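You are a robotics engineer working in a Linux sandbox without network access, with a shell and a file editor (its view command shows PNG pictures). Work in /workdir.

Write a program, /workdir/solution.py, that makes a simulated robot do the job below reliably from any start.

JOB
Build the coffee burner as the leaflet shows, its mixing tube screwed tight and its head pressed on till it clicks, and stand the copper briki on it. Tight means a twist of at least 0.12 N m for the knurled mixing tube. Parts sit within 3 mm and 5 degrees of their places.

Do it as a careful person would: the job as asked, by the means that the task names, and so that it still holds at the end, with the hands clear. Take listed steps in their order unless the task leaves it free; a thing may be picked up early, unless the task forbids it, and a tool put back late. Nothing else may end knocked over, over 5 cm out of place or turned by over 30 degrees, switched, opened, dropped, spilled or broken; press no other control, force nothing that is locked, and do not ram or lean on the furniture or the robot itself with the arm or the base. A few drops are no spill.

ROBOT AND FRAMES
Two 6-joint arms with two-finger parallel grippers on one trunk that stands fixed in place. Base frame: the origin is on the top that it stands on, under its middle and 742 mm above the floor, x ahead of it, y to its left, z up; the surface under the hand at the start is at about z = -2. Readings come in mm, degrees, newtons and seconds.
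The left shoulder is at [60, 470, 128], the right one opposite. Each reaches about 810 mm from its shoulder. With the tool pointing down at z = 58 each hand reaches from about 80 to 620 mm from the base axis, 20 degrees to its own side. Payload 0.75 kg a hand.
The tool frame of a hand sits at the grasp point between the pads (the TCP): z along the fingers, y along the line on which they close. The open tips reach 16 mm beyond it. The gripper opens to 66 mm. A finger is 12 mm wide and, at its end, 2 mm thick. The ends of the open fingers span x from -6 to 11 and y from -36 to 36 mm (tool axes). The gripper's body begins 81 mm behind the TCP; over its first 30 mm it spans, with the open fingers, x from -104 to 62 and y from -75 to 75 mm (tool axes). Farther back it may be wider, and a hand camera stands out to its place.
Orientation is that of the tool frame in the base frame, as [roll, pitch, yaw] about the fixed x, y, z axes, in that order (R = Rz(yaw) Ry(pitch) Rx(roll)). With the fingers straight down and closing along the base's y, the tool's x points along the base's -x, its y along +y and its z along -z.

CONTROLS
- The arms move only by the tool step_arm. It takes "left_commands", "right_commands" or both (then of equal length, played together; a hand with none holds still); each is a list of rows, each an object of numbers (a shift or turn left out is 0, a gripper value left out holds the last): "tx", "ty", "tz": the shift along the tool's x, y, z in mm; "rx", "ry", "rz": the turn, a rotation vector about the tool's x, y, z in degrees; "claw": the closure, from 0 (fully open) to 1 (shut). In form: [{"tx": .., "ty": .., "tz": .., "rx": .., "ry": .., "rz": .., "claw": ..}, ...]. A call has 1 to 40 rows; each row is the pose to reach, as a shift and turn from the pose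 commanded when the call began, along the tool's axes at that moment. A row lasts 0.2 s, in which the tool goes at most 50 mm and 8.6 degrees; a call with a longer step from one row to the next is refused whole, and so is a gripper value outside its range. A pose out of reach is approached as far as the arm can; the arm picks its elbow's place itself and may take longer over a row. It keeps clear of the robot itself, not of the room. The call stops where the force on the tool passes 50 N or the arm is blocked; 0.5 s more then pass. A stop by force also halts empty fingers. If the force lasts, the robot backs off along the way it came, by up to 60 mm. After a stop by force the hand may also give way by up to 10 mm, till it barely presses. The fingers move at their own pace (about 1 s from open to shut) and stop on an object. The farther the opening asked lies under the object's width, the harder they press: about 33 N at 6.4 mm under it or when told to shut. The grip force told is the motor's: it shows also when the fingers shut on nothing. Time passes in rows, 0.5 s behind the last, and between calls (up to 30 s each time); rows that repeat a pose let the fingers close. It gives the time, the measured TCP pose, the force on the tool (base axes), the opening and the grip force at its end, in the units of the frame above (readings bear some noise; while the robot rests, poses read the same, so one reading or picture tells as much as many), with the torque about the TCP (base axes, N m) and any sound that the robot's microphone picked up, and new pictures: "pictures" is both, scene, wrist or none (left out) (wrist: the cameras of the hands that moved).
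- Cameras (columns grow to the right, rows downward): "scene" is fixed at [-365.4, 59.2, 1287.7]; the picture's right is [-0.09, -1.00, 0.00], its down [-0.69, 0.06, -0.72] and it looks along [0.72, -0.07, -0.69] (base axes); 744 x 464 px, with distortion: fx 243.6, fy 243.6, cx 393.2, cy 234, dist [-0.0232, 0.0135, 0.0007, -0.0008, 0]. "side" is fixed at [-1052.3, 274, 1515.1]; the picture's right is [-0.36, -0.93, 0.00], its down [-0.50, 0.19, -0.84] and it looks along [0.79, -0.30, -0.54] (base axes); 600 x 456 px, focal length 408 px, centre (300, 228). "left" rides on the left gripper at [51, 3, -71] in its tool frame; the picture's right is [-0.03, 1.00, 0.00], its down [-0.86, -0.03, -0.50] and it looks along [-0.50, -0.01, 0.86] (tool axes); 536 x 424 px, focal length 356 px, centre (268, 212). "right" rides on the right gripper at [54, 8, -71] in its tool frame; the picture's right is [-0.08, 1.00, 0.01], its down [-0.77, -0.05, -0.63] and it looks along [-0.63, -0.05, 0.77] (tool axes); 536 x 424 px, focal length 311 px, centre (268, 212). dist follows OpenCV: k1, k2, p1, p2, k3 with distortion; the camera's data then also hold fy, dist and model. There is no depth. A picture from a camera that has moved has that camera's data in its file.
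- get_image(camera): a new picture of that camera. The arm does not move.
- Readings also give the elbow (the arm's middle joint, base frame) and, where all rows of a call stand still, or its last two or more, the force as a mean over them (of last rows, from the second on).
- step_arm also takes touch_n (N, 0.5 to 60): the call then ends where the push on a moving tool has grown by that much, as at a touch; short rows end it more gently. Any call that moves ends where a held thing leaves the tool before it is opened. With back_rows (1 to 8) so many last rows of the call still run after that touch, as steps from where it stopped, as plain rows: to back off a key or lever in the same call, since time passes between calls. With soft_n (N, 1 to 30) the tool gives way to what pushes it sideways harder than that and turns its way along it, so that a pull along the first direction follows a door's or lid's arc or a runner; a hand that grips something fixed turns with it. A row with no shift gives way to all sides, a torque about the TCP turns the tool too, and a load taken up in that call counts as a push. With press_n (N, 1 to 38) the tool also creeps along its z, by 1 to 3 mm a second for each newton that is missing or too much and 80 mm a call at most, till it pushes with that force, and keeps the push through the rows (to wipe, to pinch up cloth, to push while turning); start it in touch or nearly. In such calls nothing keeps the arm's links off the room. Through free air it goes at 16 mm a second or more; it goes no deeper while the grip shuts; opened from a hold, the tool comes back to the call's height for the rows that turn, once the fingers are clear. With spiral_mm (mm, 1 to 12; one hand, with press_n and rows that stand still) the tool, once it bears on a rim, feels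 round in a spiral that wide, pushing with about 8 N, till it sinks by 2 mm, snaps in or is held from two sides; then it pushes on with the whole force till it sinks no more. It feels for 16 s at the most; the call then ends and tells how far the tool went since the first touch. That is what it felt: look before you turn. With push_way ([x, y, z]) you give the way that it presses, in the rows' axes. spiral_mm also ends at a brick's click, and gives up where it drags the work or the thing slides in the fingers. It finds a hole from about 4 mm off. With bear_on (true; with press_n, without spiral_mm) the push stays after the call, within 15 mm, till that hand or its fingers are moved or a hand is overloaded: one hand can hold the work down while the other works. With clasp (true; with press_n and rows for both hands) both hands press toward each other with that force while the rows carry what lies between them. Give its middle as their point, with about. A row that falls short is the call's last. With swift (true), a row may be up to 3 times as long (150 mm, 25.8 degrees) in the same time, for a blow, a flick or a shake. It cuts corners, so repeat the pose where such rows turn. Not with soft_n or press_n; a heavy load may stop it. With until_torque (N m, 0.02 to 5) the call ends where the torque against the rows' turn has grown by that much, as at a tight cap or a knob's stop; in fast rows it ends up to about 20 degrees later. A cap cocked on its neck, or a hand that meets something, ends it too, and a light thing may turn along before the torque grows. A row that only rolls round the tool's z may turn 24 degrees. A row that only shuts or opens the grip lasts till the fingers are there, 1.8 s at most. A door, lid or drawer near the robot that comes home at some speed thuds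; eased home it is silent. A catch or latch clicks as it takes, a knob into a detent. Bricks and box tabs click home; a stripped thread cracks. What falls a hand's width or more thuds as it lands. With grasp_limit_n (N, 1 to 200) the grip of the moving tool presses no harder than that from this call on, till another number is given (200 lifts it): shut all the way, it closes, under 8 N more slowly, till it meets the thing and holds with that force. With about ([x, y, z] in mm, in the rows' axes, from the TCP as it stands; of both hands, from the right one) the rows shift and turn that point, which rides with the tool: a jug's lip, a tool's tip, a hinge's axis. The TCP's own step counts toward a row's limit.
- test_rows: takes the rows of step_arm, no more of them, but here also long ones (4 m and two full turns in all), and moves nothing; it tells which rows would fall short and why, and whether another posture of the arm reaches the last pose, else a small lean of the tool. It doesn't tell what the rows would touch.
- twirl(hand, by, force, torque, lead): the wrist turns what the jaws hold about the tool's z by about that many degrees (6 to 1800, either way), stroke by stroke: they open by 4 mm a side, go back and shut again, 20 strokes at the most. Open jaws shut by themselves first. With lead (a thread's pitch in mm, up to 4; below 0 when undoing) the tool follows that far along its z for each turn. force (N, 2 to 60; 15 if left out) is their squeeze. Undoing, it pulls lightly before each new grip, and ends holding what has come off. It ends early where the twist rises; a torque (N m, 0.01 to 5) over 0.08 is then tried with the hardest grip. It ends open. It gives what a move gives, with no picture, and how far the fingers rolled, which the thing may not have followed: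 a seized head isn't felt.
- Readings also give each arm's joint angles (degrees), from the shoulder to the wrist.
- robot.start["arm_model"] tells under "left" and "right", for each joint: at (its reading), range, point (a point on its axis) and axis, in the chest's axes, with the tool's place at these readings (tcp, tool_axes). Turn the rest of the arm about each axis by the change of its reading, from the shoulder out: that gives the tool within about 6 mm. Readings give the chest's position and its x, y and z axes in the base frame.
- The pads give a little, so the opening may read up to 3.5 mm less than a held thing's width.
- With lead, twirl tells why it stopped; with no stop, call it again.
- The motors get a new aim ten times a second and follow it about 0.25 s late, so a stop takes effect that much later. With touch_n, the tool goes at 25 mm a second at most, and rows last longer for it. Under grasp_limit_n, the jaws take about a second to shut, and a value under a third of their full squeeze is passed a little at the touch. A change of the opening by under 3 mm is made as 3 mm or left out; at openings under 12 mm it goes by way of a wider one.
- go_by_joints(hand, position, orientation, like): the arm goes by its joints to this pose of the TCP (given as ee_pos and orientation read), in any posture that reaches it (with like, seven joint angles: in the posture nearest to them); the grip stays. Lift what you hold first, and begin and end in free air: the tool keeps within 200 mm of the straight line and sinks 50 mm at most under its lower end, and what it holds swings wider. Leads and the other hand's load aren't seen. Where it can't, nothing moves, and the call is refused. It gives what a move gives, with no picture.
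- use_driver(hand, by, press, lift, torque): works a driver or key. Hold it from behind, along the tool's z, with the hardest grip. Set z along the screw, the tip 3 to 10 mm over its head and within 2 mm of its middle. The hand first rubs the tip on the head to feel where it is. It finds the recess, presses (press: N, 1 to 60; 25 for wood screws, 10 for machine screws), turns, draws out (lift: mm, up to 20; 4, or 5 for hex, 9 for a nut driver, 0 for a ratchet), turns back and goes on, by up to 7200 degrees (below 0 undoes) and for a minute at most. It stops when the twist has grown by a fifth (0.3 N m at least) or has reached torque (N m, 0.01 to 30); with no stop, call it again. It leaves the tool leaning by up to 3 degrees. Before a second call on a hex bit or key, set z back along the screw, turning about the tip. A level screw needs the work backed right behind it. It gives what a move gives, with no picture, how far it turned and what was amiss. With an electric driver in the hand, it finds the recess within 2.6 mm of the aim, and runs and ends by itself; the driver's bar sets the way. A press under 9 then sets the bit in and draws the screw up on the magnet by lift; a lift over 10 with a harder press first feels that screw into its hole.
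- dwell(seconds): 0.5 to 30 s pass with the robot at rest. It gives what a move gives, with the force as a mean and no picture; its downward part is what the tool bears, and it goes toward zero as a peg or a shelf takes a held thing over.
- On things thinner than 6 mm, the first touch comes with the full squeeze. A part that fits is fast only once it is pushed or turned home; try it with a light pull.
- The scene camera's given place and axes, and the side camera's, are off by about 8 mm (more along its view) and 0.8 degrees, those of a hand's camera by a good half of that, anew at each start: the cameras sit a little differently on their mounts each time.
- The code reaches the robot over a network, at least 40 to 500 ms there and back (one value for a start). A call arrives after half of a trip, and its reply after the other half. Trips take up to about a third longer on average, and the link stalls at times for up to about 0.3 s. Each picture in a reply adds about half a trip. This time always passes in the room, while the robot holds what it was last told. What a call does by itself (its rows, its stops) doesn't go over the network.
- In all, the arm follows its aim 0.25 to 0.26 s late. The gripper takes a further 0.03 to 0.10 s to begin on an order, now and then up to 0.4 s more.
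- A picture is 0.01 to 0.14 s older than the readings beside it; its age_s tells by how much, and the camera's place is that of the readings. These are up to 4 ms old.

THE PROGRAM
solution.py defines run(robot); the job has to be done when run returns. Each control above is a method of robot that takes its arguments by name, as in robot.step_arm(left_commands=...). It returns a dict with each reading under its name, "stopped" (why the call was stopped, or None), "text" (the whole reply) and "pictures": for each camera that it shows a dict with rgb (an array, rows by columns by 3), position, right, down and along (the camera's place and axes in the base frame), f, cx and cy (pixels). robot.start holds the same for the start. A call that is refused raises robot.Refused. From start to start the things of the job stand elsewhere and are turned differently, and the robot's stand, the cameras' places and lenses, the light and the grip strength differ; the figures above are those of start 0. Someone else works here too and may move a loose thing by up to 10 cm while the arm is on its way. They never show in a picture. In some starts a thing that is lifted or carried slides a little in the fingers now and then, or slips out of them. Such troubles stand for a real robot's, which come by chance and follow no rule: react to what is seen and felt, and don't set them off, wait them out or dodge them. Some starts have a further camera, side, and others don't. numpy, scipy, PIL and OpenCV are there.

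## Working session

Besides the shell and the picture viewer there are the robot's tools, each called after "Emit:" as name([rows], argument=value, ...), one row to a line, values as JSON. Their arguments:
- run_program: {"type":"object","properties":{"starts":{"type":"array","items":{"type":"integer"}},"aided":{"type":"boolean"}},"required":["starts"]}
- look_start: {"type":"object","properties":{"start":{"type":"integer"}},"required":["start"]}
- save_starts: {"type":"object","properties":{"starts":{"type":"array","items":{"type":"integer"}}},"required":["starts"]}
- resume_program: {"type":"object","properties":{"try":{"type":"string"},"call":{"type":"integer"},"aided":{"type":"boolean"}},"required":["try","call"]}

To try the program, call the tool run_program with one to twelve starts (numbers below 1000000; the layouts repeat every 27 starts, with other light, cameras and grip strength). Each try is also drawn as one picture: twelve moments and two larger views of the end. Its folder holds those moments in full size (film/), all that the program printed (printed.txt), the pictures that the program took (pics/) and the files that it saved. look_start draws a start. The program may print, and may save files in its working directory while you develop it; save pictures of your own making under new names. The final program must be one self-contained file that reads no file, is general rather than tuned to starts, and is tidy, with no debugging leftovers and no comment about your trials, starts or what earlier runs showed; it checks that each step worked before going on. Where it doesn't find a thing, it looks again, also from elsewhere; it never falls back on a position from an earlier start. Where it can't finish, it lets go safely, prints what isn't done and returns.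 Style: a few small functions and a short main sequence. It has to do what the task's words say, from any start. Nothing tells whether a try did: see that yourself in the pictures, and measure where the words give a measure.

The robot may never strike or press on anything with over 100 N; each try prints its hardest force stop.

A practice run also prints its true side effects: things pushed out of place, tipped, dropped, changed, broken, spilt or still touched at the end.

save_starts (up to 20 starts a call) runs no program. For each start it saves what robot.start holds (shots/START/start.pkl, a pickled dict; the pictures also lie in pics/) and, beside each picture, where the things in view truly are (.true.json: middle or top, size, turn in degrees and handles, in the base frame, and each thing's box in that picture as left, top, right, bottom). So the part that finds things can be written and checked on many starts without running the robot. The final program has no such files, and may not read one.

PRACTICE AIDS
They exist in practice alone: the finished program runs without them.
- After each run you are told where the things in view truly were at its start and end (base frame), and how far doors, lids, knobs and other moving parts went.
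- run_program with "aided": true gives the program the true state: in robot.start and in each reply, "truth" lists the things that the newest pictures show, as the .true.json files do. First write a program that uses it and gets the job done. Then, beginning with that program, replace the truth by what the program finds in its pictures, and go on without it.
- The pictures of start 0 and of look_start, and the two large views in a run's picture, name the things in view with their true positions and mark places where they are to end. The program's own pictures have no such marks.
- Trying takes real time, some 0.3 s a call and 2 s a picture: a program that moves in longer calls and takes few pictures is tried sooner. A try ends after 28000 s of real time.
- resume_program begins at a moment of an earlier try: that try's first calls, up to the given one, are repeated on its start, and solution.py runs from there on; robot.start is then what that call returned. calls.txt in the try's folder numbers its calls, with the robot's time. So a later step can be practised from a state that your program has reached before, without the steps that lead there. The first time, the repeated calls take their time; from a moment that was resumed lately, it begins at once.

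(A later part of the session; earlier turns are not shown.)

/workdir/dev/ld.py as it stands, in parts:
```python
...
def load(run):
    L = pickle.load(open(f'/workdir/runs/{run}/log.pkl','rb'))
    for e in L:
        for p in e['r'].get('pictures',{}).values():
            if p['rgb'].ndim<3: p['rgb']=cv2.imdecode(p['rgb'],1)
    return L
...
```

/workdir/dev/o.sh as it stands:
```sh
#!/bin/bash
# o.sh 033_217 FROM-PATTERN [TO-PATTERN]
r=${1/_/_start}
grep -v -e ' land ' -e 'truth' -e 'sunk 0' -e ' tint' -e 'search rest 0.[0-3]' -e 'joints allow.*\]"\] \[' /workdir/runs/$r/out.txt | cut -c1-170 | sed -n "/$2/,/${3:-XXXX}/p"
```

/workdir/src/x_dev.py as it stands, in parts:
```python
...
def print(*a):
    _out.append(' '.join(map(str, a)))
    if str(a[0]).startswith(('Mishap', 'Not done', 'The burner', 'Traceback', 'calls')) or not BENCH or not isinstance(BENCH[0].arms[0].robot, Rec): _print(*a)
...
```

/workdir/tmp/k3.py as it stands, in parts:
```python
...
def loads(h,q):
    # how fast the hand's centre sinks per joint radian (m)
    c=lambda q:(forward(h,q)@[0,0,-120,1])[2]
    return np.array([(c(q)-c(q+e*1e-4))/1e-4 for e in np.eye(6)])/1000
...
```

Emit:
run_program(starts=[224,225,226,227], aided=true)

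```text
start 224: the program ran to its end; ended at 1147 s after 585 calls; force stops 0; side effects: none; picture: runs/035_start224/film.png
truly, at the start (base frame, mm): burner body middle [283.0, -116.0, 49.0], turned 99.0 degrees; flame cap middle [261.0, 44.0, -2.0], turned -53.0 degrees; pot rest middle [27.0, -153.0, 31.0], turned -109.0 degrees; pot rest middle [62.0, -165.0, 31.0], turned -109.0 degrees; pot rest middle [97.0, -178.0, 31.0], turned -109.0 degrees; pot rest middle [132.0, -190.0, 31.0], turned -109.0 degrees; copper briki middle [269.0, -389.0, 36.0], turned -57.0 degrees; knurled mixing tube middle [176.0, 179.0, 2.0], turned 34.0 degrees; burner head middle [119.0, -38.0, -1.0], turned -97.0 degrees; cappuccino cup middle [529.0, 506.0, 24.0], turned -56.0 degrees; wine jug middle [448.0, 794.0, 53.0], turned -33.0 degrees; leaflet middle [493.0, -46.0, 130.0], turned -80.0 degrees; pot rest rack middle [74.0, -186.0, 2.0], turned -109.0 degrees
truly, at the end (base frame, mm): burner body middle [286.0, -114.0, 49.0], turned 97.0 degrees; flame cap middle [286.0, -114.0, 135.0], turned -74.0 degrees; pot rest middle [283.0, -79.0, 120.0], turned 97.0 degrees; pot rest middle [291.0, -149.0, 120.0], turned -83.0 degrees; pot rest middle [251.0, -118.0, 120.0], turned -173.0 degrees; copper briki middle [281.0, -71.0, 200.0], turned 97.0 degrees; knurled mixing tube middle [286.0, -114.0, 107.0], turned 139.0 degrees; burner head middle [286.0, -114.0, 127.0], turned -119.0 degrees; cappuccino cup middle [529.0, 506.0, 24.0], turned -56.0 degrees; pot rest rack middle [74.0, -189.0, 2.0], turned -110.0 degrees
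The burner is built and the briki is on it.
calls 585 cpu 68

start 225: the program ran to its end; ended at 1396 s after 774 calls; force stops 0; side effects: none; picture: runs/035_start225/film.png
truly, at the start (base frame, mm): burner body middle [254.0, 60.0, 49.0], turned 29.0 degrees; flame cap middle [117.0, 201.0, -1.0], turned 123.0 degrees; pot rest middle [321.0, -165.0, 32.0], turned -175.0 degrees; pot rest middle [324.0, -201.0, 32.0], turned -175.0 degrees; pot rest middle [327.0, -237.0, 32.0], turned -175.0 degrees; pot rest middle [330.0, -273.0, 32.0], turned -175.0 degrees; copper briki middle [166.0, -189.0, 37.0], turned 13.0 degrees; knurled mixing tube middle [88.0, 26.0, 4.0], turned -73.0 degrees; burner head middle [-3.0, 192.0, 1.0], turned -151.0 degrees; pot rest rack middle [311.0, -220.0, 4.0], turned -175.0 degrees; leaflet middle [513.0, -70.0, 132.0], turned -95.0 degrees; ouzo glass middle [556.0, -544.0, 42.0], turned -125.0 degrees
truly, at the end (base frame, mm): burner body middle [337.0, 42.0, 49.0], turned 26.0 degrees; flame cap middle [338.0, 43.0, 133.0], turned 12.0 degrees; pot rest middle [352.0, 11.0, 119.0], turned -64.0 degrees; pot rest middle [306.0, 29.0, 119.0], turned -154.0 degrees; pot rest middle [323.0, 73.0, 119.0], turned 116.0 degrees; copper briki middle [374.0, 59.0, 196.0], turned 25.0 degrees; knurled mixing tube middle [337.0, 42.0, 105.0], turned 129.0 degrees; burner head middle [337.0, 42.0, 125.0], turned 130.0 degrees; pot rest rack middle [309.0, -222.0, 4.0], turned -175.0 degrees; ouzo glass middle [556.0, -544.0, 42.0], turned -125.0 degrees
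Mishap: the views of the body do not agree
The burner is built and the briki is on it.
calls 774 cpu 127

start 226: the program ran to its end; ended at 1520 s after 795 calls; force stops 1, the hardest at 50 N; side effects: none; picture: runs/035_start226/film.png
truly, at the start (base frame, mm): burner body middle [238.0, 104.0, 45.0], turned 135.0 degrees; flame cap middle [-6.0, 282.0, -2.0], turned -109.0 degrees; pot rest middle [315.0, -204.0, 29.0], turned 168.0 degrees; pot rest middle [307.0, -237.0, 29.0], turned 168.0 degrees; pot rest middle [300.0, -270.0, 29.0], turned 167.0 degrees; pot rest middle [293.0, -304.0, 29.0], turned 168.0 degrees; copper briki middle [244.0, -104.0, 33.0], turned 14.0 degrees; knurled mixing tube middle [86.0, -24.0, 2.0], turned -56.0 degrees; burner head middle [75.0, 136.0, -1.0], turned -115.0 degrees; leaflet middle [500.0, 8.0, 130.0], turned -85.0 degrees; pot rest rack middle [290.0, -251.0, 2.0], turned 168.0 degrees; ouzo glass middle [553.0, -488.0, 44.0], turned -90.0 degrees
truly, at the end (base frame, mm): burner body middle [237.0, 107.0, 45.0], turned 135.0 degrees; flame cap middle [237.0, 107.0, 124.0], turned -168.0 degrees; pot rest middle [215.0, 130.0, 111.0], turned 136.0 degrees; pot rest middle [260.0, 130.0, 111.0], turned 45.0 degrees; pot rest middle [214.0, 84.0, 111.0], turned -135.0 degrees; pot rest middle [260.0, 84.0, 111.0], turned -45.0 degrees; copper briki middle [210.0, 134.0, 184.0], turned 135.0 degrees; knurled mixing tube middle [237.0, 107.0, 98.0], turned 119.0 degrees; burner head middle [237.0, 107.0, 117.0], turned -84.0 degrees; pot rest rack middle [289.0, -251.0, 2.0], turned 168.0 degrees; cappuccino cup middle [528.0, 487.0, 28.0], turned -123.0 degrees; ouzo glass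 middle [553.0, -488.0, 44.0], turned -90.0 degrees
Mishap: the left arm fell short (stopped in row 4 (left hand): the force on the tool passed its limit at 50 N (the readings are from after the stop); the commanded pose is now the measured one)
The burner is built and the briki is on it.
calls 795 cpu 100

start 227: the program ran to its end; ended at 1128 s after 621 calls; force stops 0; side effects: none; picture: runs/035_start227/film.png
truly, at the start (base frame, mm): burner body middle [213.0, 19.0, 50.0], turned 29.0 degrees; flame cap middle [132.0, 262.0, 3.0], turned 71.0 degrees; pot rest middle [193.0, -193.0, 34.0], turned -55.0 degrees; pot rest middle [220.0, -173.0, 34.0], turned -54.0 degrees; pot rest middle [248.0, -153.0, 34.0], turned -54.0 degrees; pot rest middle [275.0, -134.0, 34.0], turned -54.0 degrees; copper briki middle [47.0, -230.0, 38.0], turned 88.0 degrees; knurled mixing tube middle [6.0, 248.0, 8.0], turned 160.0 degrees; burner head middle [214.0, 173.0, 4.0], turned 122.0 degrees; leaflet middle [479.0, 76.0, 130.0], turned -100.0 degrees; ouzo glass middle [520.0, -509.0, 46.0], turned -91.0 degrees; pot rest rack middle [242.0, -174.0, 7.0], turned -54.0 degrees
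truly, at the end (base frame, mm): burner body middle [209.0, 24.0, 50.0], turned 25.0 degrees; flame cap middle [209.0, 24.0, 129.0], turned -176.0 degrees; pot rest middle [180.0, 11.0, 115.0], turned -155.0 degrees; pot rest middle [196.0, 53.0, 115.0], turned 115.0 degrees; pot rest middle [223.0, -5.0, 115.0], turned -65.0 degrees; pot rest middle [237.0, 38.0, 115.0], turned 25.0 degrees; copper briki middle [242.0, 40.0, 187.0], turned 26.0 degrees; knurled mixing tube middle [209.0, 24.0, 102.0], turned -141.0 degrees; burner head middle [209.0, 24.0, 121.0], turned 86.0 degrees; ouzo glass middle [520.0, -509.0, 46.0], turned -91.0 degrees; pot rest rack middle [242.0, -176.0, 7.0], turned -55.0 degrees; cappuccino cup middle [557.0, 545.0, 34.0], turned -135.0 degrees
The burner is built and the briki is on it.
calls 621 cpu 69
```

```bash
cd /workdir && cat tmp/det2.txt | cut -c1-200; cat > dev/end.py <<'E'
"""end.py glob: end state against truth (aided runs)"""
import sys,glob,pickle,numpy as np
for r in sorted(sum([glob.glob(f'/workdir/runs/{g}') for g in sys.argv[1:]],[])):
    L=pickle.load(open(r+'/log.pkl','rb')); tr={}
    for e in L:
        for t in e['r'].get('truth',[]): tr[t['name']]=t
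    st=pickle.load(open(r+'/states.pkl','rb')); s=pickle.loads(st[max(st)]); 
    b,k=tr['burner body'],tr['copper briki']; a=np.radians(k['yaw']); d=np.array([np.cos(a),np.sin(a)]); n=np.array([-d[1],d[0]])
    off=np.array(k['centre'][:2])-b['centre'][:2]
    seat=s['things'][4]['seat']
    print(r[-3:],'size',round(s['size'],3),b['size'],k['size'],'along',round(off@d-(k['size'][0]-k['size'][1])/2,1),round(off@d/s['size'],1),'across',round(off@n,1),'yaw',k['yaw']-b['yaw'],'tilt',k['tilt'],'believed',None if seat is None else seat[:3,3].round(1),{x:k[x] for x in k if x not in('name','centre','yaw','tilt','size','box')})
E
python dev/end.py '035*' '030*'; for k in 224 225 226 227; do dev/o.sh 035_$k 'briki cost' | cut -c1-110; done
```

```text
206 bo 0.63 d3 | br 0.83 d5 | ca 0.9 d1 | he 0.74 d1 | ra 0.65 d6 | tu 0.71 d2 | le  d6 31s
207 bo 0.58 d2 | br 0.78 d3 | ca 0.89 d0 | he 0.72 d1 | ra 0.7 d1 | tu 0.73 d1 | le  d12 34s
208 bo 0.63 d3 | br 0.83 d3 | ca 0.95 d1 | he 0.81 d4 | ra 0.8 d5 | tu 0.75 d3 | le  d3 62s
209 bo 0.62 d5 | br 0.77 d4 | ca 0.83 d4 | he 0.7 d5 | ra 0.74 d2 | tu 0.69 d5 | le  d18 33s
210 bo 0.56 d8 | br 0.88 d7 | ca 0.82 d3 | he 0.68 d5 | ra 0.81 d6 | tu 0.5/0.53/0.19 d5 | le  d12 40s
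211 bo 0.69 d3 | br 0.81 d4 | ca 0.91 d2 | he 0.86 d2 | ra 0.71 d4 | tu 0.76 d2 | le  d21 51s
212 bo 0.62 d8 | br 0.88 d8 | ca 0.94 d12 | he 0.86 d11 | ra 0.72 d2 | tu 0.8 d12 | le  d13 36s
213 bo 0.65 d2 | br 0.83 d1 | ca 0.91 d2 | he 0.77 d4 | ra 0.57/0.39/0.4 d2 | tu 0.71 d3 | le  d12 50s
220 bo 0.64 d3 | br 0.79 d5 | ca 0.92 d3 | he 0.8 d2 | ra 0.85 d3 | tu 0.77 d1 | le  d14 33s
221 bo 0.58 d5 | br 0.83 d6 | ca 0.91 d2 | he 0.77 d4 | ra 0.75 d4 | tu 0.6 d3 | le  d7 30s
222 bo 0.7 d1 | br 0.85 d2 | ca 0.95 d3 | he 0.88 d3 | ra 0.77 d2 | tu 0.73 d3 | le  d4 31s
223 bo 0.69 d2 | br 0.81 d3 | ca 0.95 d4 | he 0.81 d4 | ra 0.82 d4 | tu 0.67 d3 | le  d14 32s
206 size 1.019 [126.0, 126.0, 114.0] [141.0, 59.0, 89.0] along -0.0 40.2 across 2.2 yaw 1.0 tilt 0 believed [  0.   -0.  161.3] {'foot_top_z': [152.0, 242.0]}
207 size 1.016 [125.0, 125.0, 113.0] [140.0, 59.0, 88.0] along -155.9 -113.6 across -286.4 yaw -90.0 tilt 0 believed None {'foot_top_z': [-2.0, 86.0]}
208 size 1.008 [124.0, 124.0, 112.0] [139.0, 58.0, 87.0] along 2.2 42.4 across 0.4 yaw -180.0 tilt 0 believed [  0.    0.  159.6] {'foot_top_z': [150.0, 239.0]}
209 size 1.006 [125.0, 125.0, 112.0] [139.0, 58.0, 88.0] along 112.8 152.5 across 228.9 yaw -302.0 tilt 0 believed None {'foot_top_z': [-5.0, 82.0]}
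210 size 0.976 [121.0, 121.0, 109.0] [135.0, 56.0, 85.0] along -0.5 40.0 across -0.7 yaw -1.0 tilt 0 believed [  0.    0.  154.5] {'foot_top_z': [151.0, 236.0]}
211 size 1.066 [132.0, 132.0, 119.0] [147.0, 62.0, 93.0] along 82.3 117.1 across 361.3 yaw -28.0 tilt 0 believed None {'foot_top_z': [-2.0, 91.0]}
212 size 1.03 [127.0, 127.0, 115.0] [142.0, 60.0, 90.0] along -1.8 38.1 across -0.9 yaw 0.0 tilt 0 believed [  0.   0. 163.] {'foot_top_z': [153.0, 244.0]}
213 size 0.985 [122.0, 122.0, 110.0] [136.0, 57.0, 86.0] along -130.8 -92.7 across -130.2 yaw 125.0 tilt 0 believed None {'foot_top_z': [-10.0, 76.0]}
224 size 1.036 [128.0, 128.0, 115.0] [143.0, 60.0, 90.0] along 1.8 41.8 across -0.3 yaw 0.0 tilt 0 believed [  1.   -0.5 165. ] {'foot_top_z': [155.0, 246.0]}
225 size 1.003 [124.0, 124.0, 112.0] [138.0, 58.0, 87.0] along 0.7 40.6 across -0.2 yaw -1.0 tilt 0 believed [  0.3  -0.5 158.2] {'foot_top_z': [152.0, 240.0]}
226 size 0.954 [117.0, 117.0, 106.0] [131.0, 55.0, 83.0] along 0.2 40.0 across 0.0 yaw 0.0 tilt 0 believed [  0.8   0.8 150.3] {'foot_top_z': [143.0, 226.0]}
227 size 0.941 [116.0, 116.0, 105.0] [130.0, 54.0, 82.0] along -1.3 39.0 across -0.1 yaw 1.0 tilt 0 believed [ -0.8   0.3 149.7] {'foot_top_z': [146.0, 229.0]}
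== #531 briki cost 1.2 right lean 12 w 53.9 to [ 286.43 -115.37  153.91]
   #534 look briki 0.81 [0.43 1.12 0.48] [ 0.04 -0.07 -0.09] 0.95
   #540 down [-0.07 -0.83 -0.28 -0.06  0.46  0.07]
   #541 grip 53.5 -0.4
   #545 in hand briki 0.63 [ 0.5  -0.51  0.24] [-0.32 -0.67  0.16]
   #545 look body 0.89 [0.03 0.12 0.38] [ 0.   -0.03 -0.23] 1
   #555 over [-0.2  -0.29  4.92] [-0.13 -0.02  0.19]
   #564 look body 0.84 [ 0.25 -0.21 -0.39] [0.02 0.02 0.11] 1
   #564 look briki 0.91 [0.59 2.01 0.2 ] [0.27 0.06 0.17] 0.96
   seat briki [ 1.92 -0.85  0.2   0.03 -0.28  0.17]
== #564 briki nudge 0.5 right
   #567 look briki 0.77 [-0.51 -0.47  1.01] [-0.03  0.03 -0.44] 0.96
   #571 down [-0.08 -0.01  0.87  0.16 -0.11 -0.15]
   #572 grip 52.1 -1.8
   #575 over [-0.06  0.13  3.02] [ 0.12 -0.26  0.29]
   #583 look body 0.87 [-0.07 -0.4  -0.05] [ 0.02 -0.01 -0.16] 1
   #583 look briki 0.85 [0.39 1.1  0.35] [0.03 0.07 0.32] 1
   seat briki [ 1.04 -0.53  0.35  0.07 -0.03  0.32]
The burner is built and the briki is on it.
calls 585 cpu 68
== #696 briki cost 3.3 left lean 41 w 52.2 to [340.6   42.15 151.32]
   #699 look briki 0.66 [ 3.68 -1.8  -0.82] [ 0.18 -0.14  2.26] 0.65
   #712 down [-0.8   0.43 -0.43 -0.08 -0.08  0.04]
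   #713 grip 51.2 -1.0
   #716 in hand briki 0.67 [0.63 0.27 0.36] [ 0.06 -0.42 -1.16]
   #718 look body 0.7 [ 0.18 -0.5   0.14] [-0.13 -0.12 -0.13] 0.97
   #718 in hand briki 0.48 [-0.   -0.13  0.52] [-0.62  0.44 -0.11]
   #722 over [0.12 0.05 3.08] [-0.04  0.15  0.02]
   #730 look body 0.79 [-0.34  0.06  0.  ] [-0.    0.01  0.03] 1
   #730 look briki 0.69 [ 1.12 -1.8  -1.21] [ 0.12  0.1  -0.06] 1
   seat briki [ 0.22 -2.1  -1.21  0.15  0.04 -0.06]
== #730 briki nudge 1.1 left
   #734 look briki 0.76 [0.47 0.05 0.42] [-0.03 -0.12 -0.22] 1
   #738 down [-0.34 -0.54  0.51  0.01 -0.03  0.01]
   #739 grip 51.0 -1.2
   #740 over [0.22 0.3  1.52] [0.39 0.14 0.  ]
   #748 look body 0.73 [-0.37  0.13  0.33] [-0.01  0.03  0.08] 1
   #748 look briki 0.66 [ 1.85 -1.72 -1.58] [-0.2   0.29 -1.03] 0.98
   seat briki [ 0.91 -2.35 -1.58 -0.05  0.35 -1.03]
== #748 briki nudge 1.1 left
   #751 look briki 0.76 [0.78 0.32 0.29] [ 0.33 -0.36 -0.17] 0.98
   #757 down [-0.01  0.08  0.53  0.15  0.49 -0.09]
   #758 grip 51.2 -1.0
   #762 over [-0.41  0.19  3.62] [ 0.11  0.28 -0.11]
   #771 look body 0.72 [ 0.5  -0.03 -0.12] [ 0.01 -0.01  0.01] 1
   #771 look briki 0.79 [ 0.51 -0.26 -1.24] [ 0.19 -0.15 -0.67] 0.97
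   seat briki [ 0.34 -0.45 -1.24  0.1  -0.22 -0.67]
The burner is built and the briki is on it.
calls 774 cpu 127
== #759 briki cost 1.5 left lean 25 w 49.6 to [235.69 107.13 138.95]
   #762 look briki 0.66 [-6.31  1.88 -0.08] [0.37 0.5  0.44] 1
   #766 down [ 0.27 -0.57 -0.07 -0.04 -0.09 -0.1 ]
   #767 grip 47.7 -1.9
   #771 in hand briki 0.68 [-0.02 -0.46  0.49] [-0.09 -0.09 -0.49]
   #773 look body 0.59 [-1.93  0.42 -0.96] [ 0.01  0.17 -0.2 ] 1
   #773 in hand briki 0.55 [0.16 0.08 0.79] [-0.   -0.7   0.21]
   #783 over [ 0.34 -0.22  3.86] [-0.05  0.04  0.3 ]
   #792 look body 0.83 [ 2.29 -1.23  1.12] [-0.01 -0.02  0.09] 1
   #792 look briki 0.63 [-1.09  0.03 -1.18] [ 0.05 -0.11  0.14] 1.0
   seat briki [ 0.79  0.75 -1.19 -0.11  0.04  0.14]
The burner is built and the briki is on it.
calls 795 cpu 100
== #585 briki cost 3.2 right lean 25 w 48.9 to [209.96  23.49 147.25]
   #591 look briki 0.62 [0.49 0.93 0.39] [ 0.01 -0.04 -0.01] 0.62
   #597 down [ 0.46 -0.82 -0.26 -0.03 -0.15 -0.  ]
   #598 grip 48.2 -0.7
   #601 in hand briki 0.73 [-0.33 -0.37  0.14] [-0.26 -0.08  0.08]
   #603 look body 0.55 [-0.21  0.98  0.24] [ 0.05 -0.02  0.06] 0.82
   #603 in hand briki 0.71 [-0.01  0.06  0.  ] [ 0.1  -0.03 -0.  ]
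   #609 over [ 0.2  -0.24  4.12] [-0.19 -0.29  0.14]
   #618 look body 0.92 [ 0.38 -0.37 -0.54] [-0.01  0.02 -0.11] 1
   #618 look briki 0.68 [-0.81 -0.06  0.23] [0.05 0.04 0.46] 1
   seat briki [-0.75  0.3   0.23  0.07  0.01  0.46]
The burner is built and the briki is on it.
calls 621 cpu 69
```

```bash
cd /workdir; cp -r src src_035; dev/o.sh 035_226 'press' 'cap cost' | cut -c1-130; dev/o.sh 035_225 'search body' 'tube cost' | cut -c1-250
```

```text
== #412 press left 31
   #415 look body 0.86 [-0.23 -0.16  0.07] [-0.    0.02  0.  ] 1
   #421 down [-0.19 -0.64 -0.27  0.47  0.35  0.1 ]
      press 12 [-0.4, -1.1, 10.5] [ -3.75   1.96 140.04]
      press 20 [0.0, 1.5, 18.2] [ -3.64   1.92 138.53]
      press 27 [0.9, -1.1, 23.6] [ -3.68   2.09 137.8 ]
   #426 heard: snap
Mishap: the left arm fell short (stopped in row 4 (left hand): the force on the tool passed its limit at 50 N (the readings are fr
   !! #426 ["left joints allow a turn about the tool's z of: [170.0, -170.0]", 'heard: snap', 'stops so far: 1, the hardest at 50 
== #429 press left 31
   #433 look body 0.86 [-2.09  2.38  0.06] [-0.03  0.01  0.02] 1
   #437 down [-0.03 -0.12  0.08  0.07  0.05  0.03]
      press 12 [1.7, -2.7, 9.3] [ -3.55   1.7  133.86]
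== #441 cap cost 1.9 left lean 25 w 41.6 to [234.9  106.6  112.72]
   search body 0.5 [276.25  47.94  -5.  ] [0. 0. 1.]
   search body 0.5 [276.25  47.94  -5.  ] [0. 0. 1.]
   search body 0.5 [276.25  47.94  -5.  ] [0. 0. 1.]
cal [[-2.6, -0.2, -6.6, -1.4, 7.3, 0.8, -0.2, -1.5, 0.0], [-0.4, 1.5, -8.1, 1.6, 8.8, 1.6, -0.5, 0.5, 0.0]] 0.739 [300.9  36.8  95.6] [124.8 125.9 138.9  60.6  90.3  36.1
cal [[-3.9, -0.3, -6.0, -1.4, 6.9, 1.4, -0.4, -1.5, 0.0], [-0.4, 0.6, -6.4, 2.1, 10.0, 3.3, -2.0, 2.8, 0.0]] 0.758 [291.6  30.9  89. ] [111.  120.5 100.9  79.4  83.5  33.
cal [[-4.6, 0.2, -5.3, -1.4, 5.4, -0.1, -0.1, -1.4, -0.0], [-1.3, -0.4, -3.5, 1.4, 9.0, 1.4, 0.0, 4.6, 0.0]] 0.801 [291.   25.2  69.8] [ 88.7 112.1  80.  105.   67.9  26.
Mishap: the views of the body do not agree
   !! #104 ['taken'] [65.9, 65.9]
   search body 0.49 [364.61  27.01  -5.  ] [0. 0. 1.]
   search body 0.49 [364.57  26.89  -5.  ] [0. 0. 1.]
   search body 0.49 [364.58  26.9   -5.  ] [0. 0. 1.]
cal [[0.9, 0.1, -0.1, -1.9, 0.1, 1.5, 0.1, 0.0, 0.0], [-0.9, -0.1, 0.3, 2.2, -0.7, -2.9, -0.2, 0.0, -0.0]] 1.003 [345.1  43.   -8.4] [2.  0.7 0.8 1.  1.7 2.4 2.3 1.3 1.  
   knob [790, 54, 27, 6]
   search briki 0.7 [ 127.54 -197.07   -8.41] [0. 0. 1.]
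   search cap 0.8 [119.13 200.7   -8.41] [0. 0. 1.]
   search head 0.68 [ -1.02 189.67  -8.41] [0. 0. 1.]
   search rack 0.7 [ 313.97 -219.42   -8.41] [0. 0. 1.]
   search tube 0.66 [83.47 46.86  2.63] [-1.  0.  0.]
== #206 tube cost 6.1 right lean 49 w 22.1 to [345.08  43.04  86.89]
```

Emit:
run_program(starts=[228,229,230,231,232,233,234,235,236,237,238,239], aided=true)

```text
start 228: the program did not end by itself; ended at 199 s after 90 calls; force stops 0; side effects: none; picture: runs/036_start228/film.png
truly, at the start (base frame, mm): burner body middle [225.0, -105.0, 50.0], turned -170.0 degrees; flame cap middle [128.0, 55.0, -1.0], turned 128.0 degrees; pot rest middle [214.0, -429.0, 32.0], turned -89.0 degrees; pot rest middle [251.0, -428.0, 32.0], turned -89.0 degrees; pot rest middle [287.0, -427.0, 32.0], turned -89.0 degrees; pot rest middle [324.0, -426.0, 32.0], turned -89.0 degrees; copper briki middle [149.0, -258.0, 37.0], turned 175.0 degrees; knurled mixing tube middle [252.0, 43.0, 4.0], turned 19.0 degrees; burner head middle [157.0, 281.0, 0.0], turned 130.0 degrees; cappuccino cup middle [415.0, 467.0, 28.0], turned -105.0 degrees; pot rest rack middle [269.0, -442.0, 3.0], turned -89.0 degrees; ouzo glass middle [604.0, -484.0, 41.0], turned -56.0 degrees; wine jug middle [409.0, 791.0, 53.0], turned -30.0 degrees
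truly, at the end (base frame, mm): burner body middle [225.0, -105.0, 50.0], turned -170.0 degrees; flame cap middle [128.0, 55.0, -1.0], turned 128.0 degrees; pot rest middle [214.0, -429.0, 32.0], turned -89.0 degrees; pot rest middle [251.0, -428.0, 32.0], turned -89.0 degrees; pot rest middle [287.0, -427.0, 32.0], turned -89.0 degrees; pot rest middle [324.0, -426.0, 32.0], turned -89.0 degrees; copper briki middle [149.0, -258.0, 37.0], turned 175.0 degrees; knurled mixing tube middle [252.0, 43.0, 4.0], turned 19.0 degrees; burner head middle [157.0, 281.0, 0.0], turned 130.0 degrees; leaflet middle [429.0, 79.0, 127.0], turned -78.0 degrees; pot rest rack middle [269.0, -442.0, 3.0], turned -89.0 degrees

start 229: the program did not end by itself; ended at 165 s after 73 calls; force stops 0; side effects: none; picture: runs/036_start229/film.png
truly, at the start (base frame, mm): burner body middle [222.0, 117.0, 52.0], turned 30.0 degrees; flame cap middle [126.0, 338.0, 1.0], turned 34.0 degrees; pot rest middle [351.0, -308.0, 34.0], turned -45.0 degrees; pot rest middle [377.0, -282.0, 34.0], turned -46.0 degrees; pot rest middle [403.0, -257.0, 34.0], turned -45.0 degrees; pot rest middle [429.0, -231.0, 34.0], turned -45.0 degrees; copper briki middle [158.0, -159.0, 39.0], turned 167.0 degrees; knurled mixing tube middle [186.0, -33.0, 6.0], turned -62.0 degrees; burner head middle [73.0, 58.0, 3.0], turned 20.0 degrees; leaflet middle [447.0, 84.0, 136.0], turned -76.0 degrees; pot rest rack middle [400.0, -280.0, 6.0], turned -45.0 degrees
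truly, at the end (base frame, mm): burner body middle [222.0, 117.0, 52.0], turned 30.0 degrees; flame cap middle [126.0, 338.0, 1.0], turned 34.0 degrees; pot rest middle [351.0, -308.0, 34.0], turned -45.0 degrees; pot rest middle [377.0, -282.0, 34.0], turned -46.0 degrees; pot rest middle [403.0, -257.0, 34.0], turned -45.0 degrees; pot rest middle [429.0, -231.0, 34.0], turned -45.0 degrees; copper briki middle [158.0, -159.0, 39.0], turned 167.0 degrees; knurled mixing tube middle [186.0, -33.0, 6.0], turned -62.0 degrees; burner head middle [73.0, 58.0, 3.0], turned 20.0 degrees; leaflet middle [447.0, 84.0, 136.0], turned -76.0 degrees; cappuccino cup middle [376.0, 620.0, 29.0], turned -140.0 degrees; pot rest rack middle [400.0, -280.0, 6.0], turned -45.0 degrees

start 230: the program did not end by itself; ended at 133 s after 65 calls; force stops 0; side effects: none; picture: runs/036_start230/film.png
truly, at the start (base frame, mm): burner body middle [290.0, -8.0, 49.0], turned -73.0 degrees; flame cap middle [261.0, 146.0, -2.0], turned 153.0 degrees; pot rest middle [51.0, -240.0, 32.0], turned -38.0 degrees; pot rest middle [73.0, -211.0, 32.0], turned -38.0 degrees; pot rest middle [96.0, -182.0, 32.0], turned -38.0 degrees; pot rest middle [118.0, -153.0, 32.0], turned -38.0 degrees; copper briki middle [242.0, -218.0, 36.0], turned 81.0 degrees; knurled mixing tube middle [27.0, 231.0, 3.0], turned 73.0 degrees; burner head middle [136.0, 53.0, -1.0], turned 14.0 degrees; cappuccino cup middle [568.0, 471.0, 26.0], turned -141.0 degrees; pot rest rack middle [96.0, -205.0, 3.0], turned -38.0 degrees; ouzo glass middle [604.0, -477.0, 44.0], turned -21.0 degrees; wine jug middle [516.0, 815.0, 50.0], turned -38.0 degrees
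truly, at the end (base frame, mm): burner body middle [290.0, -8.0, 49.0], turned -73.0 degrees; flame cap middle [261.0, 146.0, -2.0], turned 153.0 degrees; pot rest middle [51.0, -240.0, 32.0], turned -38.0 degrees; pot rest middle [73.0, -211.0, 32.0], turned -38.0 degrees; pot rest middle [96.0, -182.0, 32.0], turned -38.0 degrees; pot rest middle [118.0, -153.0, 32.0], turned -38.0 degrees; copper briki middle [242.0, -218.0, 36.0], turned 81.0 degrees; knurled mixing tube middle [27.0, 231.0, 3.0], turned 73.0 degrees; burner head middle [136.0, 53.0, -1.0], turned 14.0 degrees; leaflet middle [483.0, 44.0, 115.0], turned -87.0 degrees; pot rest rack middle [96.0, -205.0, 3.0], turned -38.0 degrees

start 231: the program ran to its end; ended at 1081 s after 643 calls; force stops 0; side effects: none; picture: runs/036_start231/film.png
truly, at the start (base frame, mm): burner body middle [178.0, -80.0, 51.0], turned 45.0 degrees; flame cap middle [-27.0, 216.0, 3.0], turned 117.0 degrees; pot rest middle [148.0, -231.0, 35.0], turned -117.0 degrees; pot rest middle [179.0, -247.0, 35.0], turned -117.0 degrees; pot rest middle [210.0, -263.0, 35.0], turned -117.0 degrees; pot rest middle [241.0, -279.0, 35.0], turned -117.0 degrees; copper briki middle [213.0, -432.0, 39.0], turned -129.0 degrees; knurled mixing tube middle [199.0, 86.0, 7.0], turned 162.0 degrees; burner head middle [14.0, 129.0, 4.0], turned -177.0 degrees; ouzo glass middle [433.0, -594.0, 51.0], turned -13.0 degrees; cappuccino cup middle [548.0, 396.0, 31.0], turned -92.0 degrees; leaflet middle [442.0, -189.0, 128.0], turned -100.0 degrees; wine jug middle [597.0, 683.0, 54.0], turned -47.0 degrees; pot rest rack middle [188.0, -267.0, 7.0], turned -117.0 degrees
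truly, at the end (base frame, mm): burner body middle [179.0, -80.0, 51.0], turned 44.0 degrees; flame cap middle [179.0, -80.0, 133.0], turned -67.0 degrees; pot rest middle [202.0, -104.0, 119.0], turned -46.0 degrees; pot rest middle [155.0, -103.0, 119.0], turned -136.0 degrees; pot rest middle [155.0, -56.0, 119.0], turned 134.0 degrees; pot rest middle [202.0, -56.0, 119.0], turned 45.0 degrees; copper briki middle [206.0, -52.0, 194.0], turned 45.0 degrees; knurled mixing tube middle [179.0, -80.0, 106.0], turned -101.0 degrees; burner head middle [179.0, -80.0, 125.0], turned -58.0 degrees; ouzo glass middle [433.0, -594.0, 51.0], turned -13.0 degrees; pot rest rack middle [186.0, -271.0, 7.0], turned -117.0 degrees; leaflet middle [442.0, -189.0, 128.0], turned -100.0 degrees; cappuccino cup middle [548.0, 396.0, 31.0], turned -92.0 degrees
The burner is built and the briki is on it.
calls 643 cpu 73

start 232: the program ran to its end; ended at 1137 s after 697 calls; force stops 0; side effects: none; picture: runs/036_start232/film.png
truly, at the start (base frame, mm): burner body middle [297.0, 37.0, 53.0], turned -48.0 degrees; flame cap middle [143.0, -2.0, -1.0], turned 93.0 degrees; pot rest middle [379.0, -212.0, 34.0], turned 101.0 degrees; pot rest middle [340.0, -220.0, 34.0], turned 101.0 degrees; pot rest middle [302.0, -227.0, 34.0], turned 101.0 degrees; pot rest middle [264.0, -235.0, 34.0], turned 101.0 degrees; copper briki middle [259.0, -80.0, 39.0], turned 0.0 degrees; knurled mixing tube middle [85.0, 306.0, 4.0], turned -1.0 degrees; burner head middle [159.0, 73.0, 0.0], turned -96.0 degrees; pot rest rack middle [318.0, -208.0, 3.0], turned 101.0 degrees; leaflet middle [515.0, 57.0, 123.0], turned -94.0 degrees; ouzo glass middle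 [616.0, -448.0, 46.0], turned -84.0 degrees
truly, at the end (base frame, mm): burner body middle [297.0, 43.0, 53.0], turned -63.0 degrees; flame cap middle [297.0, 43.0, 143.0], turned 45.0 degrees; pot rest middle [280.0, 78.0, 128.0], turned 118.0 degrees; pot rest middle [263.0, 26.0, 128.0], turned -153.0 degrees; pot rest middle [314.0, 10.0, 128.0], turned -63.0 degrees; pot rest middle [331.0, 62.0, 128.0], turned 27.0 degrees; copper briki middle [318.0, 6.0, 211.0], turned -63.0 degrees; knurled mixing tube middle [297.0, 43.0, 113.0], turned 25.0 degrees; burner head middle [297.0, 43.0, 134.0], turned -11.0 degrees; pot rest rack middle [317.0, -209.0, 3.0], turned 101.0 degrees
Mishap: the cap slipped out of the fingers
The burner is built and the briki is on it.
calls 697 cpu 81

start 233: the program ran to its end; ended at 1188 s after 677 calls; force stops 0; side effects: none; picture: runs/036_start233/film.png
truly, at the start (base frame, mm): burner body middle [223.0, 36.0, 48.0], turned 31.0 degrees; flame cap middle [-12.0, 243.0, -3.0], turned -148.0 degrees; pot rest middle [163.0, -293.0, 30.0], turned -127.0 degrees; pot rest middle [193.0, -315.0, 30.0], turned -127.0 degrees; pot rest middle [222.0, -337.0, 30.0], turned -127.0 degrees; pot rest middle [251.0, -359.0, 30.0], turned -127.0 degrees; copper briki middle [132.0, -177.0, 35.0], turned 178.0 degrees; knurled mixing tube middle [121.0, 228.0, 2.0], turned 89.0 degrees; burner head middle [196.0, 404.0, -2.0], turned 95.0 degrees; leaflet middle [465.0, 52.0, 131.0], turned -90.0 degrees; pot rest rack middle [198.0, -337.0, 1.0], turned -127.0 degrees; ouzo glass middle [619.0, -444.0, 40.0], turned -100.0 degrees
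truly, at the end (base frame, mm): burner body middle [218.0, 42.0, 48.0], turned 28.0 degrees; flame cap middle [218.0, 42.0, 133.0], turned 1.0 degrees; pot rest middle [249.0, 58.0, 118.0], turned 28.0 degrees; pot rest middle [202.0, 73.0, 118.0], turned 118.0 degrees; pot rest middle [187.0, 26.0, 118.0], turned -152.0 degrees; pot rest middle [236.0, 12.0, 118.0], turned -62.0 degrees; copper briki middle [254.0, 62.0, 197.0], turned 29.0 degrees; knurled mixing tube middle [218.0, 42.0, 105.0], turned -169.0 degrees; burner head middle [218.0, 42.0, 125.0], turned 169.0 degrees; pot rest rack middle [197.0, -340.0, 1.0], turned -126.0 degrees; cappuccino cup middle [440.0, 591.0, 23.0], turned -142.0 degrees
The burner is built and the briki is on it.
calls 677 cpu 77

start 234: the program did not end by itself; ended at 183 s after 84 calls; force stops 0; side effects: none; picture: runs/036_start234/film.png
truly, at the start (base frame, mm): burner body middle [243.0, 49.0, 54.0], turned 102.0 degrees; flame cap middle [214.0, 232.0, 4.0], turned -116.0 degrees; pot rest middle [198.0, -95.0, 37.0], turned -77.0 degrees; pot rest middle [233.0, -87.0, 37.0], turned -77.0 degrees; pot rest middle [269.0, -79.0, 37.0], turned -77.0 degrees; pot rest middle [304.0, -71.0, 37.0], turned -77.0 degrees; copper briki middle [193.0, -254.0, 42.0], turned 13.0 degrees; knurled mixing tube middle [125.0, 130.0, 9.0], turned 98.0 degrees; burner head middle [61.0, 293.0, 5.0], turned -109.0 degrees; leaflet middle [491.0, 72.0, 135.0], turned -88.0 degrees; pot rest rack middle [254.0, -97.0, 8.0], turned -77.0 degrees; ouzo glass middle [494.0, -407.0, 50.0], turned -103.0 degrees
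truly, at the end (base frame, mm): burner body middle [243.0, 49.0, 54.0], turned 102.0 degrees; flame cap middle [214.0, 232.0, 4.0], turned -116.0 degrees; pot rest middle [198.0, -95.0, 37.0], turned -77.0 degrees; pot rest middle [233.0, -87.0, 37.0], turned -77.0 degrees; pot rest middle [269.0, -79.0, 37.0], turned -77.0 degrees; pot rest middle [304.0, -71.0, 37.0], turned -77.0 degrees; copper briki middle [193.0, -254.0, 42.0], turned 13.0 degrees; knurled mixing tube middle [125.0, 130.0, 9.0], turned 98.0 degrees; burner head middle [61.0, 293.0, 5.0], turned -109.0 degrees; leaflet middle [491.0, 72.0, 135.0], turned -88.0 degrees; pot rest rack middle [254.0, -97.0, 8.0], turned -77.0 degrees; ouzo glass middle [494.0, -407.0, 50.0], turned -103.0 degrees

start 235: the program ran to its end; ended at 1132 s after 679 calls; force stops 0; side effects: none; picture: runs/036_start235/film.png
truly, at the start (base frame, mm): burner body middle [207.0, 38.0, 47.0], turned 109.0 degrees; flame cap middle [35.0, 98.0, -3.0], turned 148.0 degrees; pot rest middle [2.0, -93.0, 30.0], turned -96.0 degrees; pot rest middle [38.0, -97.0, 30.0], turned -96.0 degrees; pot rest middle [74.0, -101.0, 30.0], turned -96.0 degrees; pot rest middle [110.0, -105.0, 30.0], turned -96.0 degrees; copper briki middle [145.0, -316.0, 35.0], turned 9.0 degrees; knurled mixing tube middle [230.0, -129.0, 2.0], turned 100.0 degrees; burner head middle [154.0, 271.0, -1.0], turned 43.0 degrees; leaflet middle [395.0, 94.0, 133.0], turned -82.0 degrees; ouzo glass middle [626.0, -497.0, 41.0], turned -4.0 degrees; pot rest rack middle [55.0, -114.0, 2.0], turned -96.0 degrees
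truly, at the end (base frame, mm): burner body middle [205.0, 37.0, 47.0], turned 107.0 degrees; flame cap middle [206.0, 37.0, 131.0], turned 29.0 degrees; pot rest middle [173.0, 27.0, 117.0], turned -163.0 degrees; pot rest middle [195.0, 70.0, 117.0], turned 107.0 degrees; pot rest middle [216.0, 4.0, 117.0], turned -73.0 degrees; pot rest middle [238.0, 46.0, 117.0], turned 17.0 degrees; copper briki middle [193.0, 75.0, 194.0], turned 107.0 degrees; knurled mixing tube middle [205.0, 37.0, 103.0], turned -157.0 degrees; burner head middle [205.0, 37.0, 123.0], turned 136.0 degrees; cappuccino cup middle [370.0, 543.0, 27.0], turned -70.0 degrees
The burner is built and the briki is on it.
calls 679 cpu 91

start 236: the program ran to its end; ended at 2679 s after 1416 calls; force stops 2, the hardest at 63 N; side effects: none; picture: runs/036_start236/film.png
truly, at the start (base frame, mm): burner body middle [167.0, 124.0, 51.0], turned 127.0 degrees; flame cap middle [221.0, -16.0, 1.0], turned -27.0 degrees; pot rest middle [28.0, -252.0, 34.0], turned -61.0 degrees; pot rest middle [60.0, -235.0, 34.0], turned -61.0 degrees; pot rest middle [92.0, -217.0, 34.0], turned -61.0 degrees; pot rest middle [124.0, -200.0, 34.0], turned -61.0 degrees; copper briki middle [31.0, -113.0, 38.0], turned -176.0 degrees; knurled mixing tube middle [58.0, 233.0, 6.0], turned -144.0 degrees; burner head middle [25.0, 322.0, 2.0], turned -115.0 degrees; leaflet middle [437.0, -12.0, 127.0], turned -89.0 degrees; pot rest rack middle [83.0, -239.0, 5.0], turned -61.0 degrees; cappuccino cup middle [327.0, 515.0, 30.0], turned -71.0 degrees
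truly, at the end (base frame, mm): burner body middle [166.0, 132.0, 51.0], turned 115.0 degrees; flame cap middle [164.0, 132.0, 136.0], turned -31.0 degrees; pot rest middle [150.0, 164.0, 121.0], turned 115.0 degrees; pot rest middle [181.0, 99.0, 121.0], turned -64.0 degrees; pot rest middle [198.0, 147.0, 121.0], turned 25.0 degrees; pot rest middle [177.0, 131.0, 89.0], turned 59.0 degrees; copper briki middle [31.0, -113.0, 38.0], turned -176.0 degrees; knurled mixing tube middle [166.0, 132.0, 107.0], turned 73.0 degrees; burner head middle [165.0, 132.0, 128.0], turned 15.0 degrees; cappuccino cup middle [327.0, 515.0, 30.0], turned -71.0 degrees; pot rest rack middle [81.0, -240.0, 5.0], turned -62.0 degrees
Mishap: the rest is not seen where it should be
Mishap: the rest is out of reach
Mishap: the rest is not seen where it should be
Mishap: the rest is not seen where it should be
Mishap: the rest is not seen where it should be
Mishap: the rest is not seen where it should be
Mishap: the left arm fell short (stopped in row 7 (left hand): the force on the tool passed its limit at 63 N (the readings are from after the stop); the commanded pose is now the measured one)
Mishap: the rest is not seen where it should be
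Mishap: the rest is not seen where it should be
Mishap: the rest is not seen where it should be
Mishap: the rest is not seen where it should be
Mishap: the left arm fell short (stopped in row 8 (left hand): the force on the tool passed its limit at 61 N (the readings are from after the stop); the commanded pose is now the measured one)
Mishap: the rest is not seen where it should be
Not done: fit pot rest 4, find the knob, stand the briki on
calls 1416 cpu 415

start 237: the program ran to its end; ended at 1167 s after 734 calls; force stops 1, the hardest at 50 N; side effects: none; picture: runs/036_start237/film.png
truly, at the start (base frame, mm): burner body middle [159.0, 9.0, 51.0], turned -82.0 degrees; flame cap middle [260.0, 188.0, 2.0], turned -73.0 degrees; pot rest middle [226.0, -288.0, 34.0], turned -118.0 degrees; pot rest middle [257.0, -304.0, 34.0], turned -118.0 degrees; pot rest middle [288.0, -321.0, 34.0], turned -118.0 degrees; pot rest middle [319.0, -337.0, 34.0], turned -118.0 degrees; copper briki middle [96.0, -149.0, 39.0], turned -164.0 degrees; knurled mixing tube middle [9.0, 80.0, 7.0], turned 156.0 degrees; burner head middle [89.0, 259.0, 4.0], turned 117.0 degrees; cappuccino cup middle [550.0, 586.0, 31.0], turned -49.0 degrees; pot rest rack middle [266.0, -325.0, 7.0], turned -118.0 degrees; leaflet middle [497.0, 132.0, 134.0], turned -78.0 degrees; wine jug middle [464.0, 876.0, 54.0], turned -34.0 degrees
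truly, at the end (base frame, mm): burner body middle [152.0, 41.0, 51.0], turned -82.0 degrees; flame cap middle [152.0, 41.0, 132.0], turned -5.0 degrees; pot rest middle [119.0, 37.0, 118.0], turned -172.0 degrees; pot rest middle [157.0, 8.0, 118.0], turned -81.0 degrees; pot rest middle [185.0, 45.0, 118.0], turned 8.0 degrees; pot rest middle [147.0, 74.0, 118.0], turned 98.0 degrees; copper briki middle [158.0, 2.0, 194.0], turned -82.0 degrees; knurled mixing tube middle [152.0, 41.0, 105.0], turned 69.0 degrees; burner head middle [152.0, 41.0, 124.0], turned -117.0 degrees; pot rest rack middle [262.0, -326.0, 7.0], turned -118.0 degrees; cappuccino cup middle [550.0, 586.0, 31.0], turned -49.0 degrees
Mishap: the left arm fell short (stopped in row 4 (left hand): the force on the tool passed its limit at 50 N (the readings are from after the stop); the commanded pose is now the measured one)
Mishap: the body is not seen where it should be
Mishap: the cap is not seen where it should be
The burner is built and the briki is on it.
calls 734 cpu 85

start 238: the program ran to its end; ended at 1140 s after 694 calls; force stops 0; side effects: none; picture: runs/036_start238/film.png
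truly, at the start (base frame, mm): burner body middle [163.0, 2.0, 57.0], turned -112.0 degrees; flame cap middle [262.0, 231.0, 5.0], turned -105.0 degrees; pot rest middle [155.0, -160.0, 39.0], turned -80.0 degrees; pot rest middle [192.0, -153.0, 39.0], turned -80.0 degrees; pot rest middle [230.0, -146.0, 39.0], turned -80.0 degrees; pot rest middle [268.0, -140.0, 39.0], turned -80.0 degrees; copper briki middle [315.0, -347.0, 44.0], turned -138.0 degrees; knurled mixing tube middle [178.0, 105.0, 10.0], turned 58.0 degrees; burner head middle [126.0, 223.0, 6.0], turned -170.0 degrees; pot rest rack middle [214.0, -165.0, 9.0], turned -80.0 degrees; cappuccino cup middle [583.0, 540.0, 35.0], turned -116.0 degrees; leaflet middle [443.0, 69.0, 130.0], turned -100.0 degrees
truly, at the end (base frame, mm): burner body middle [167.0, 19.0, 57.0], turned -122.0 degrees; flame cap middle [167.0, 19.0, 147.0], turned -137.0 degrees; pot rest middle [187.0, 51.0, 132.0], turned 58.0 degrees; pot rest middle [147.0, -12.0, 131.0], turned -122.0 degrees; pot rest middle [199.0, 0.0, 132.0], turned -32.0 degrees; pot rest middle [136.0, 38.0, 131.0], turned 148.0 degrees; copper briki middle [144.0, -17.0, 213.0], turned -122.0 degrees; knurled mixing tube middle [167.0, 19.0, 117.0], turned 7.0 degrees; burner head middle [167.0, 19.0, 138.0], turned 53.0 degrees; pot rest rack middle [212.0, -169.0, 9.0], turned -80.0 degrees
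The burner is built and the briki is on it.
calls 694 cpu 77

start 239: the program ran to its end; ended at 1120 s after 594 calls; force stops 0; side effects: none; picture: runs/036_start239/film.png
truly, at the start (base frame, mm): burner body middle [214.0, -58.0, 48.0], turned -103.0 degrees; flame cap middle [-48.0, 111.0, -3.0], turned -34.0 degrees; pot rest middle [265.0, -265.0, 30.0], turned 121.0 degrees; pot rest middle [233.0, -284.0, 30.0], turned 121.0 degrees; pot rest middle [202.0, -303.0, 30.0], turned 121.0 degrees; pot rest middle [170.0, -322.0, 30.0], turned 121.0 degrees; copper briki middle [11.0, -144.0, 35.0], turned 171.0 degrees; knurled mixing tube middle [204.0, 70.0, 2.0], turned -3.0 degrees; burner head middle [196.0, 201.0, -2.0], turned 117.0 degrees; cappuccino cup middle [444.0, 462.0, 27.0], turned -123.0 degrees; pot rest rack middle [210.0, -281.0, 1.0], turned 121.0 degrees; ouzo glass middle [563.0, -498.0, 40.0], turned -92.0 degrees; wine jug middle [396.0, 822.0, 45.0], turned -31.0 degrees; leaflet middle [483.0, 99.0, 113.0], turned -79.0 degrees; water glass middle [741.0, 573.0, 37.0], turned 124.0 degrees
truly, at the end (base frame, mm): burner body middle [214.0, -57.0, 48.0], turned -102.0 degrees; flame cap middle [214.0, -58.0, 134.0], turned -106.0 degrees; pot rest middle [248.0, -65.0, 119.0], turned -12.0 degrees; pot rest middle [222.0, -23.0, 119.0], turned 78.0 degrees; pot rest middle [179.0, -49.0, 119.0], turned 168.0 degrees; pot rest middle [206.0, -92.0, 119.0], turned -102.0 degrees; copper briki middle [204.0, -98.0, 199.0], turned -101.0 degrees; knurled mixing tube middle [214.0, -57.0, 106.0], turned -165.0 degrees; burner head middle [214.0, -57.0, 126.0], turned -139.0 degrees; pot rest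 rack middle [209.0, -282.0, 1.0], turned 121.0 degrees; cappuccino cup middle [444.0, 462.0, 27.0], turned -123.0 degrees; ouzo glass middle [563.0, -498.0, 40.0], turned -92.0 degrees
The burner is built and the briki is on it.
calls 594 cpu 74
```

```bash
cd /workdir; for k in 228 229 230 234; do ls runs/036_start$k | tr '\n' ' '; echo; tail -3 runs/036_start$k/calls.txt | cut -c1-160; cat runs/036_start$k/printed.txt | tail -5; done; free -m; cat /sys/fs/cgroup/memory.max /sys/fs/cgroup/memory.events /sys/fs/cgroup/memory.peak 2>/dev/null; df -h /workdir | tail -1; du -sh runs; dmesg 2>/dev/null | tail -5
```

```text
calls.txt film film.png pics printed.txt solution.py 
88 196.8 s step_arm
89 199.0 s step_arm
90 199.1 s get_image
calls.txt film film.png pics printed.txt solution.py 
71 155.1 s get_image
72 160.2 s step_arm
73 165.0 s step_arm
calls.txt film film.png pics printed.txt solution.py 
63 127.7 s step_arm
64 132.4 s step_arm
65 132.6 s get_image
calls.txt film film.png pics printed.txt solution.py 
82 180.1 s step_arm
83 182.6 s step_arm
84 182.7 s get_image
               total        used        free      shared  buff/cache   available
Mem:            3983         335        3401          13         478        3648
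Swap:              0           0           0
/dev/vda        252G  6.5G   75G   8% /
4.8G	runs
```

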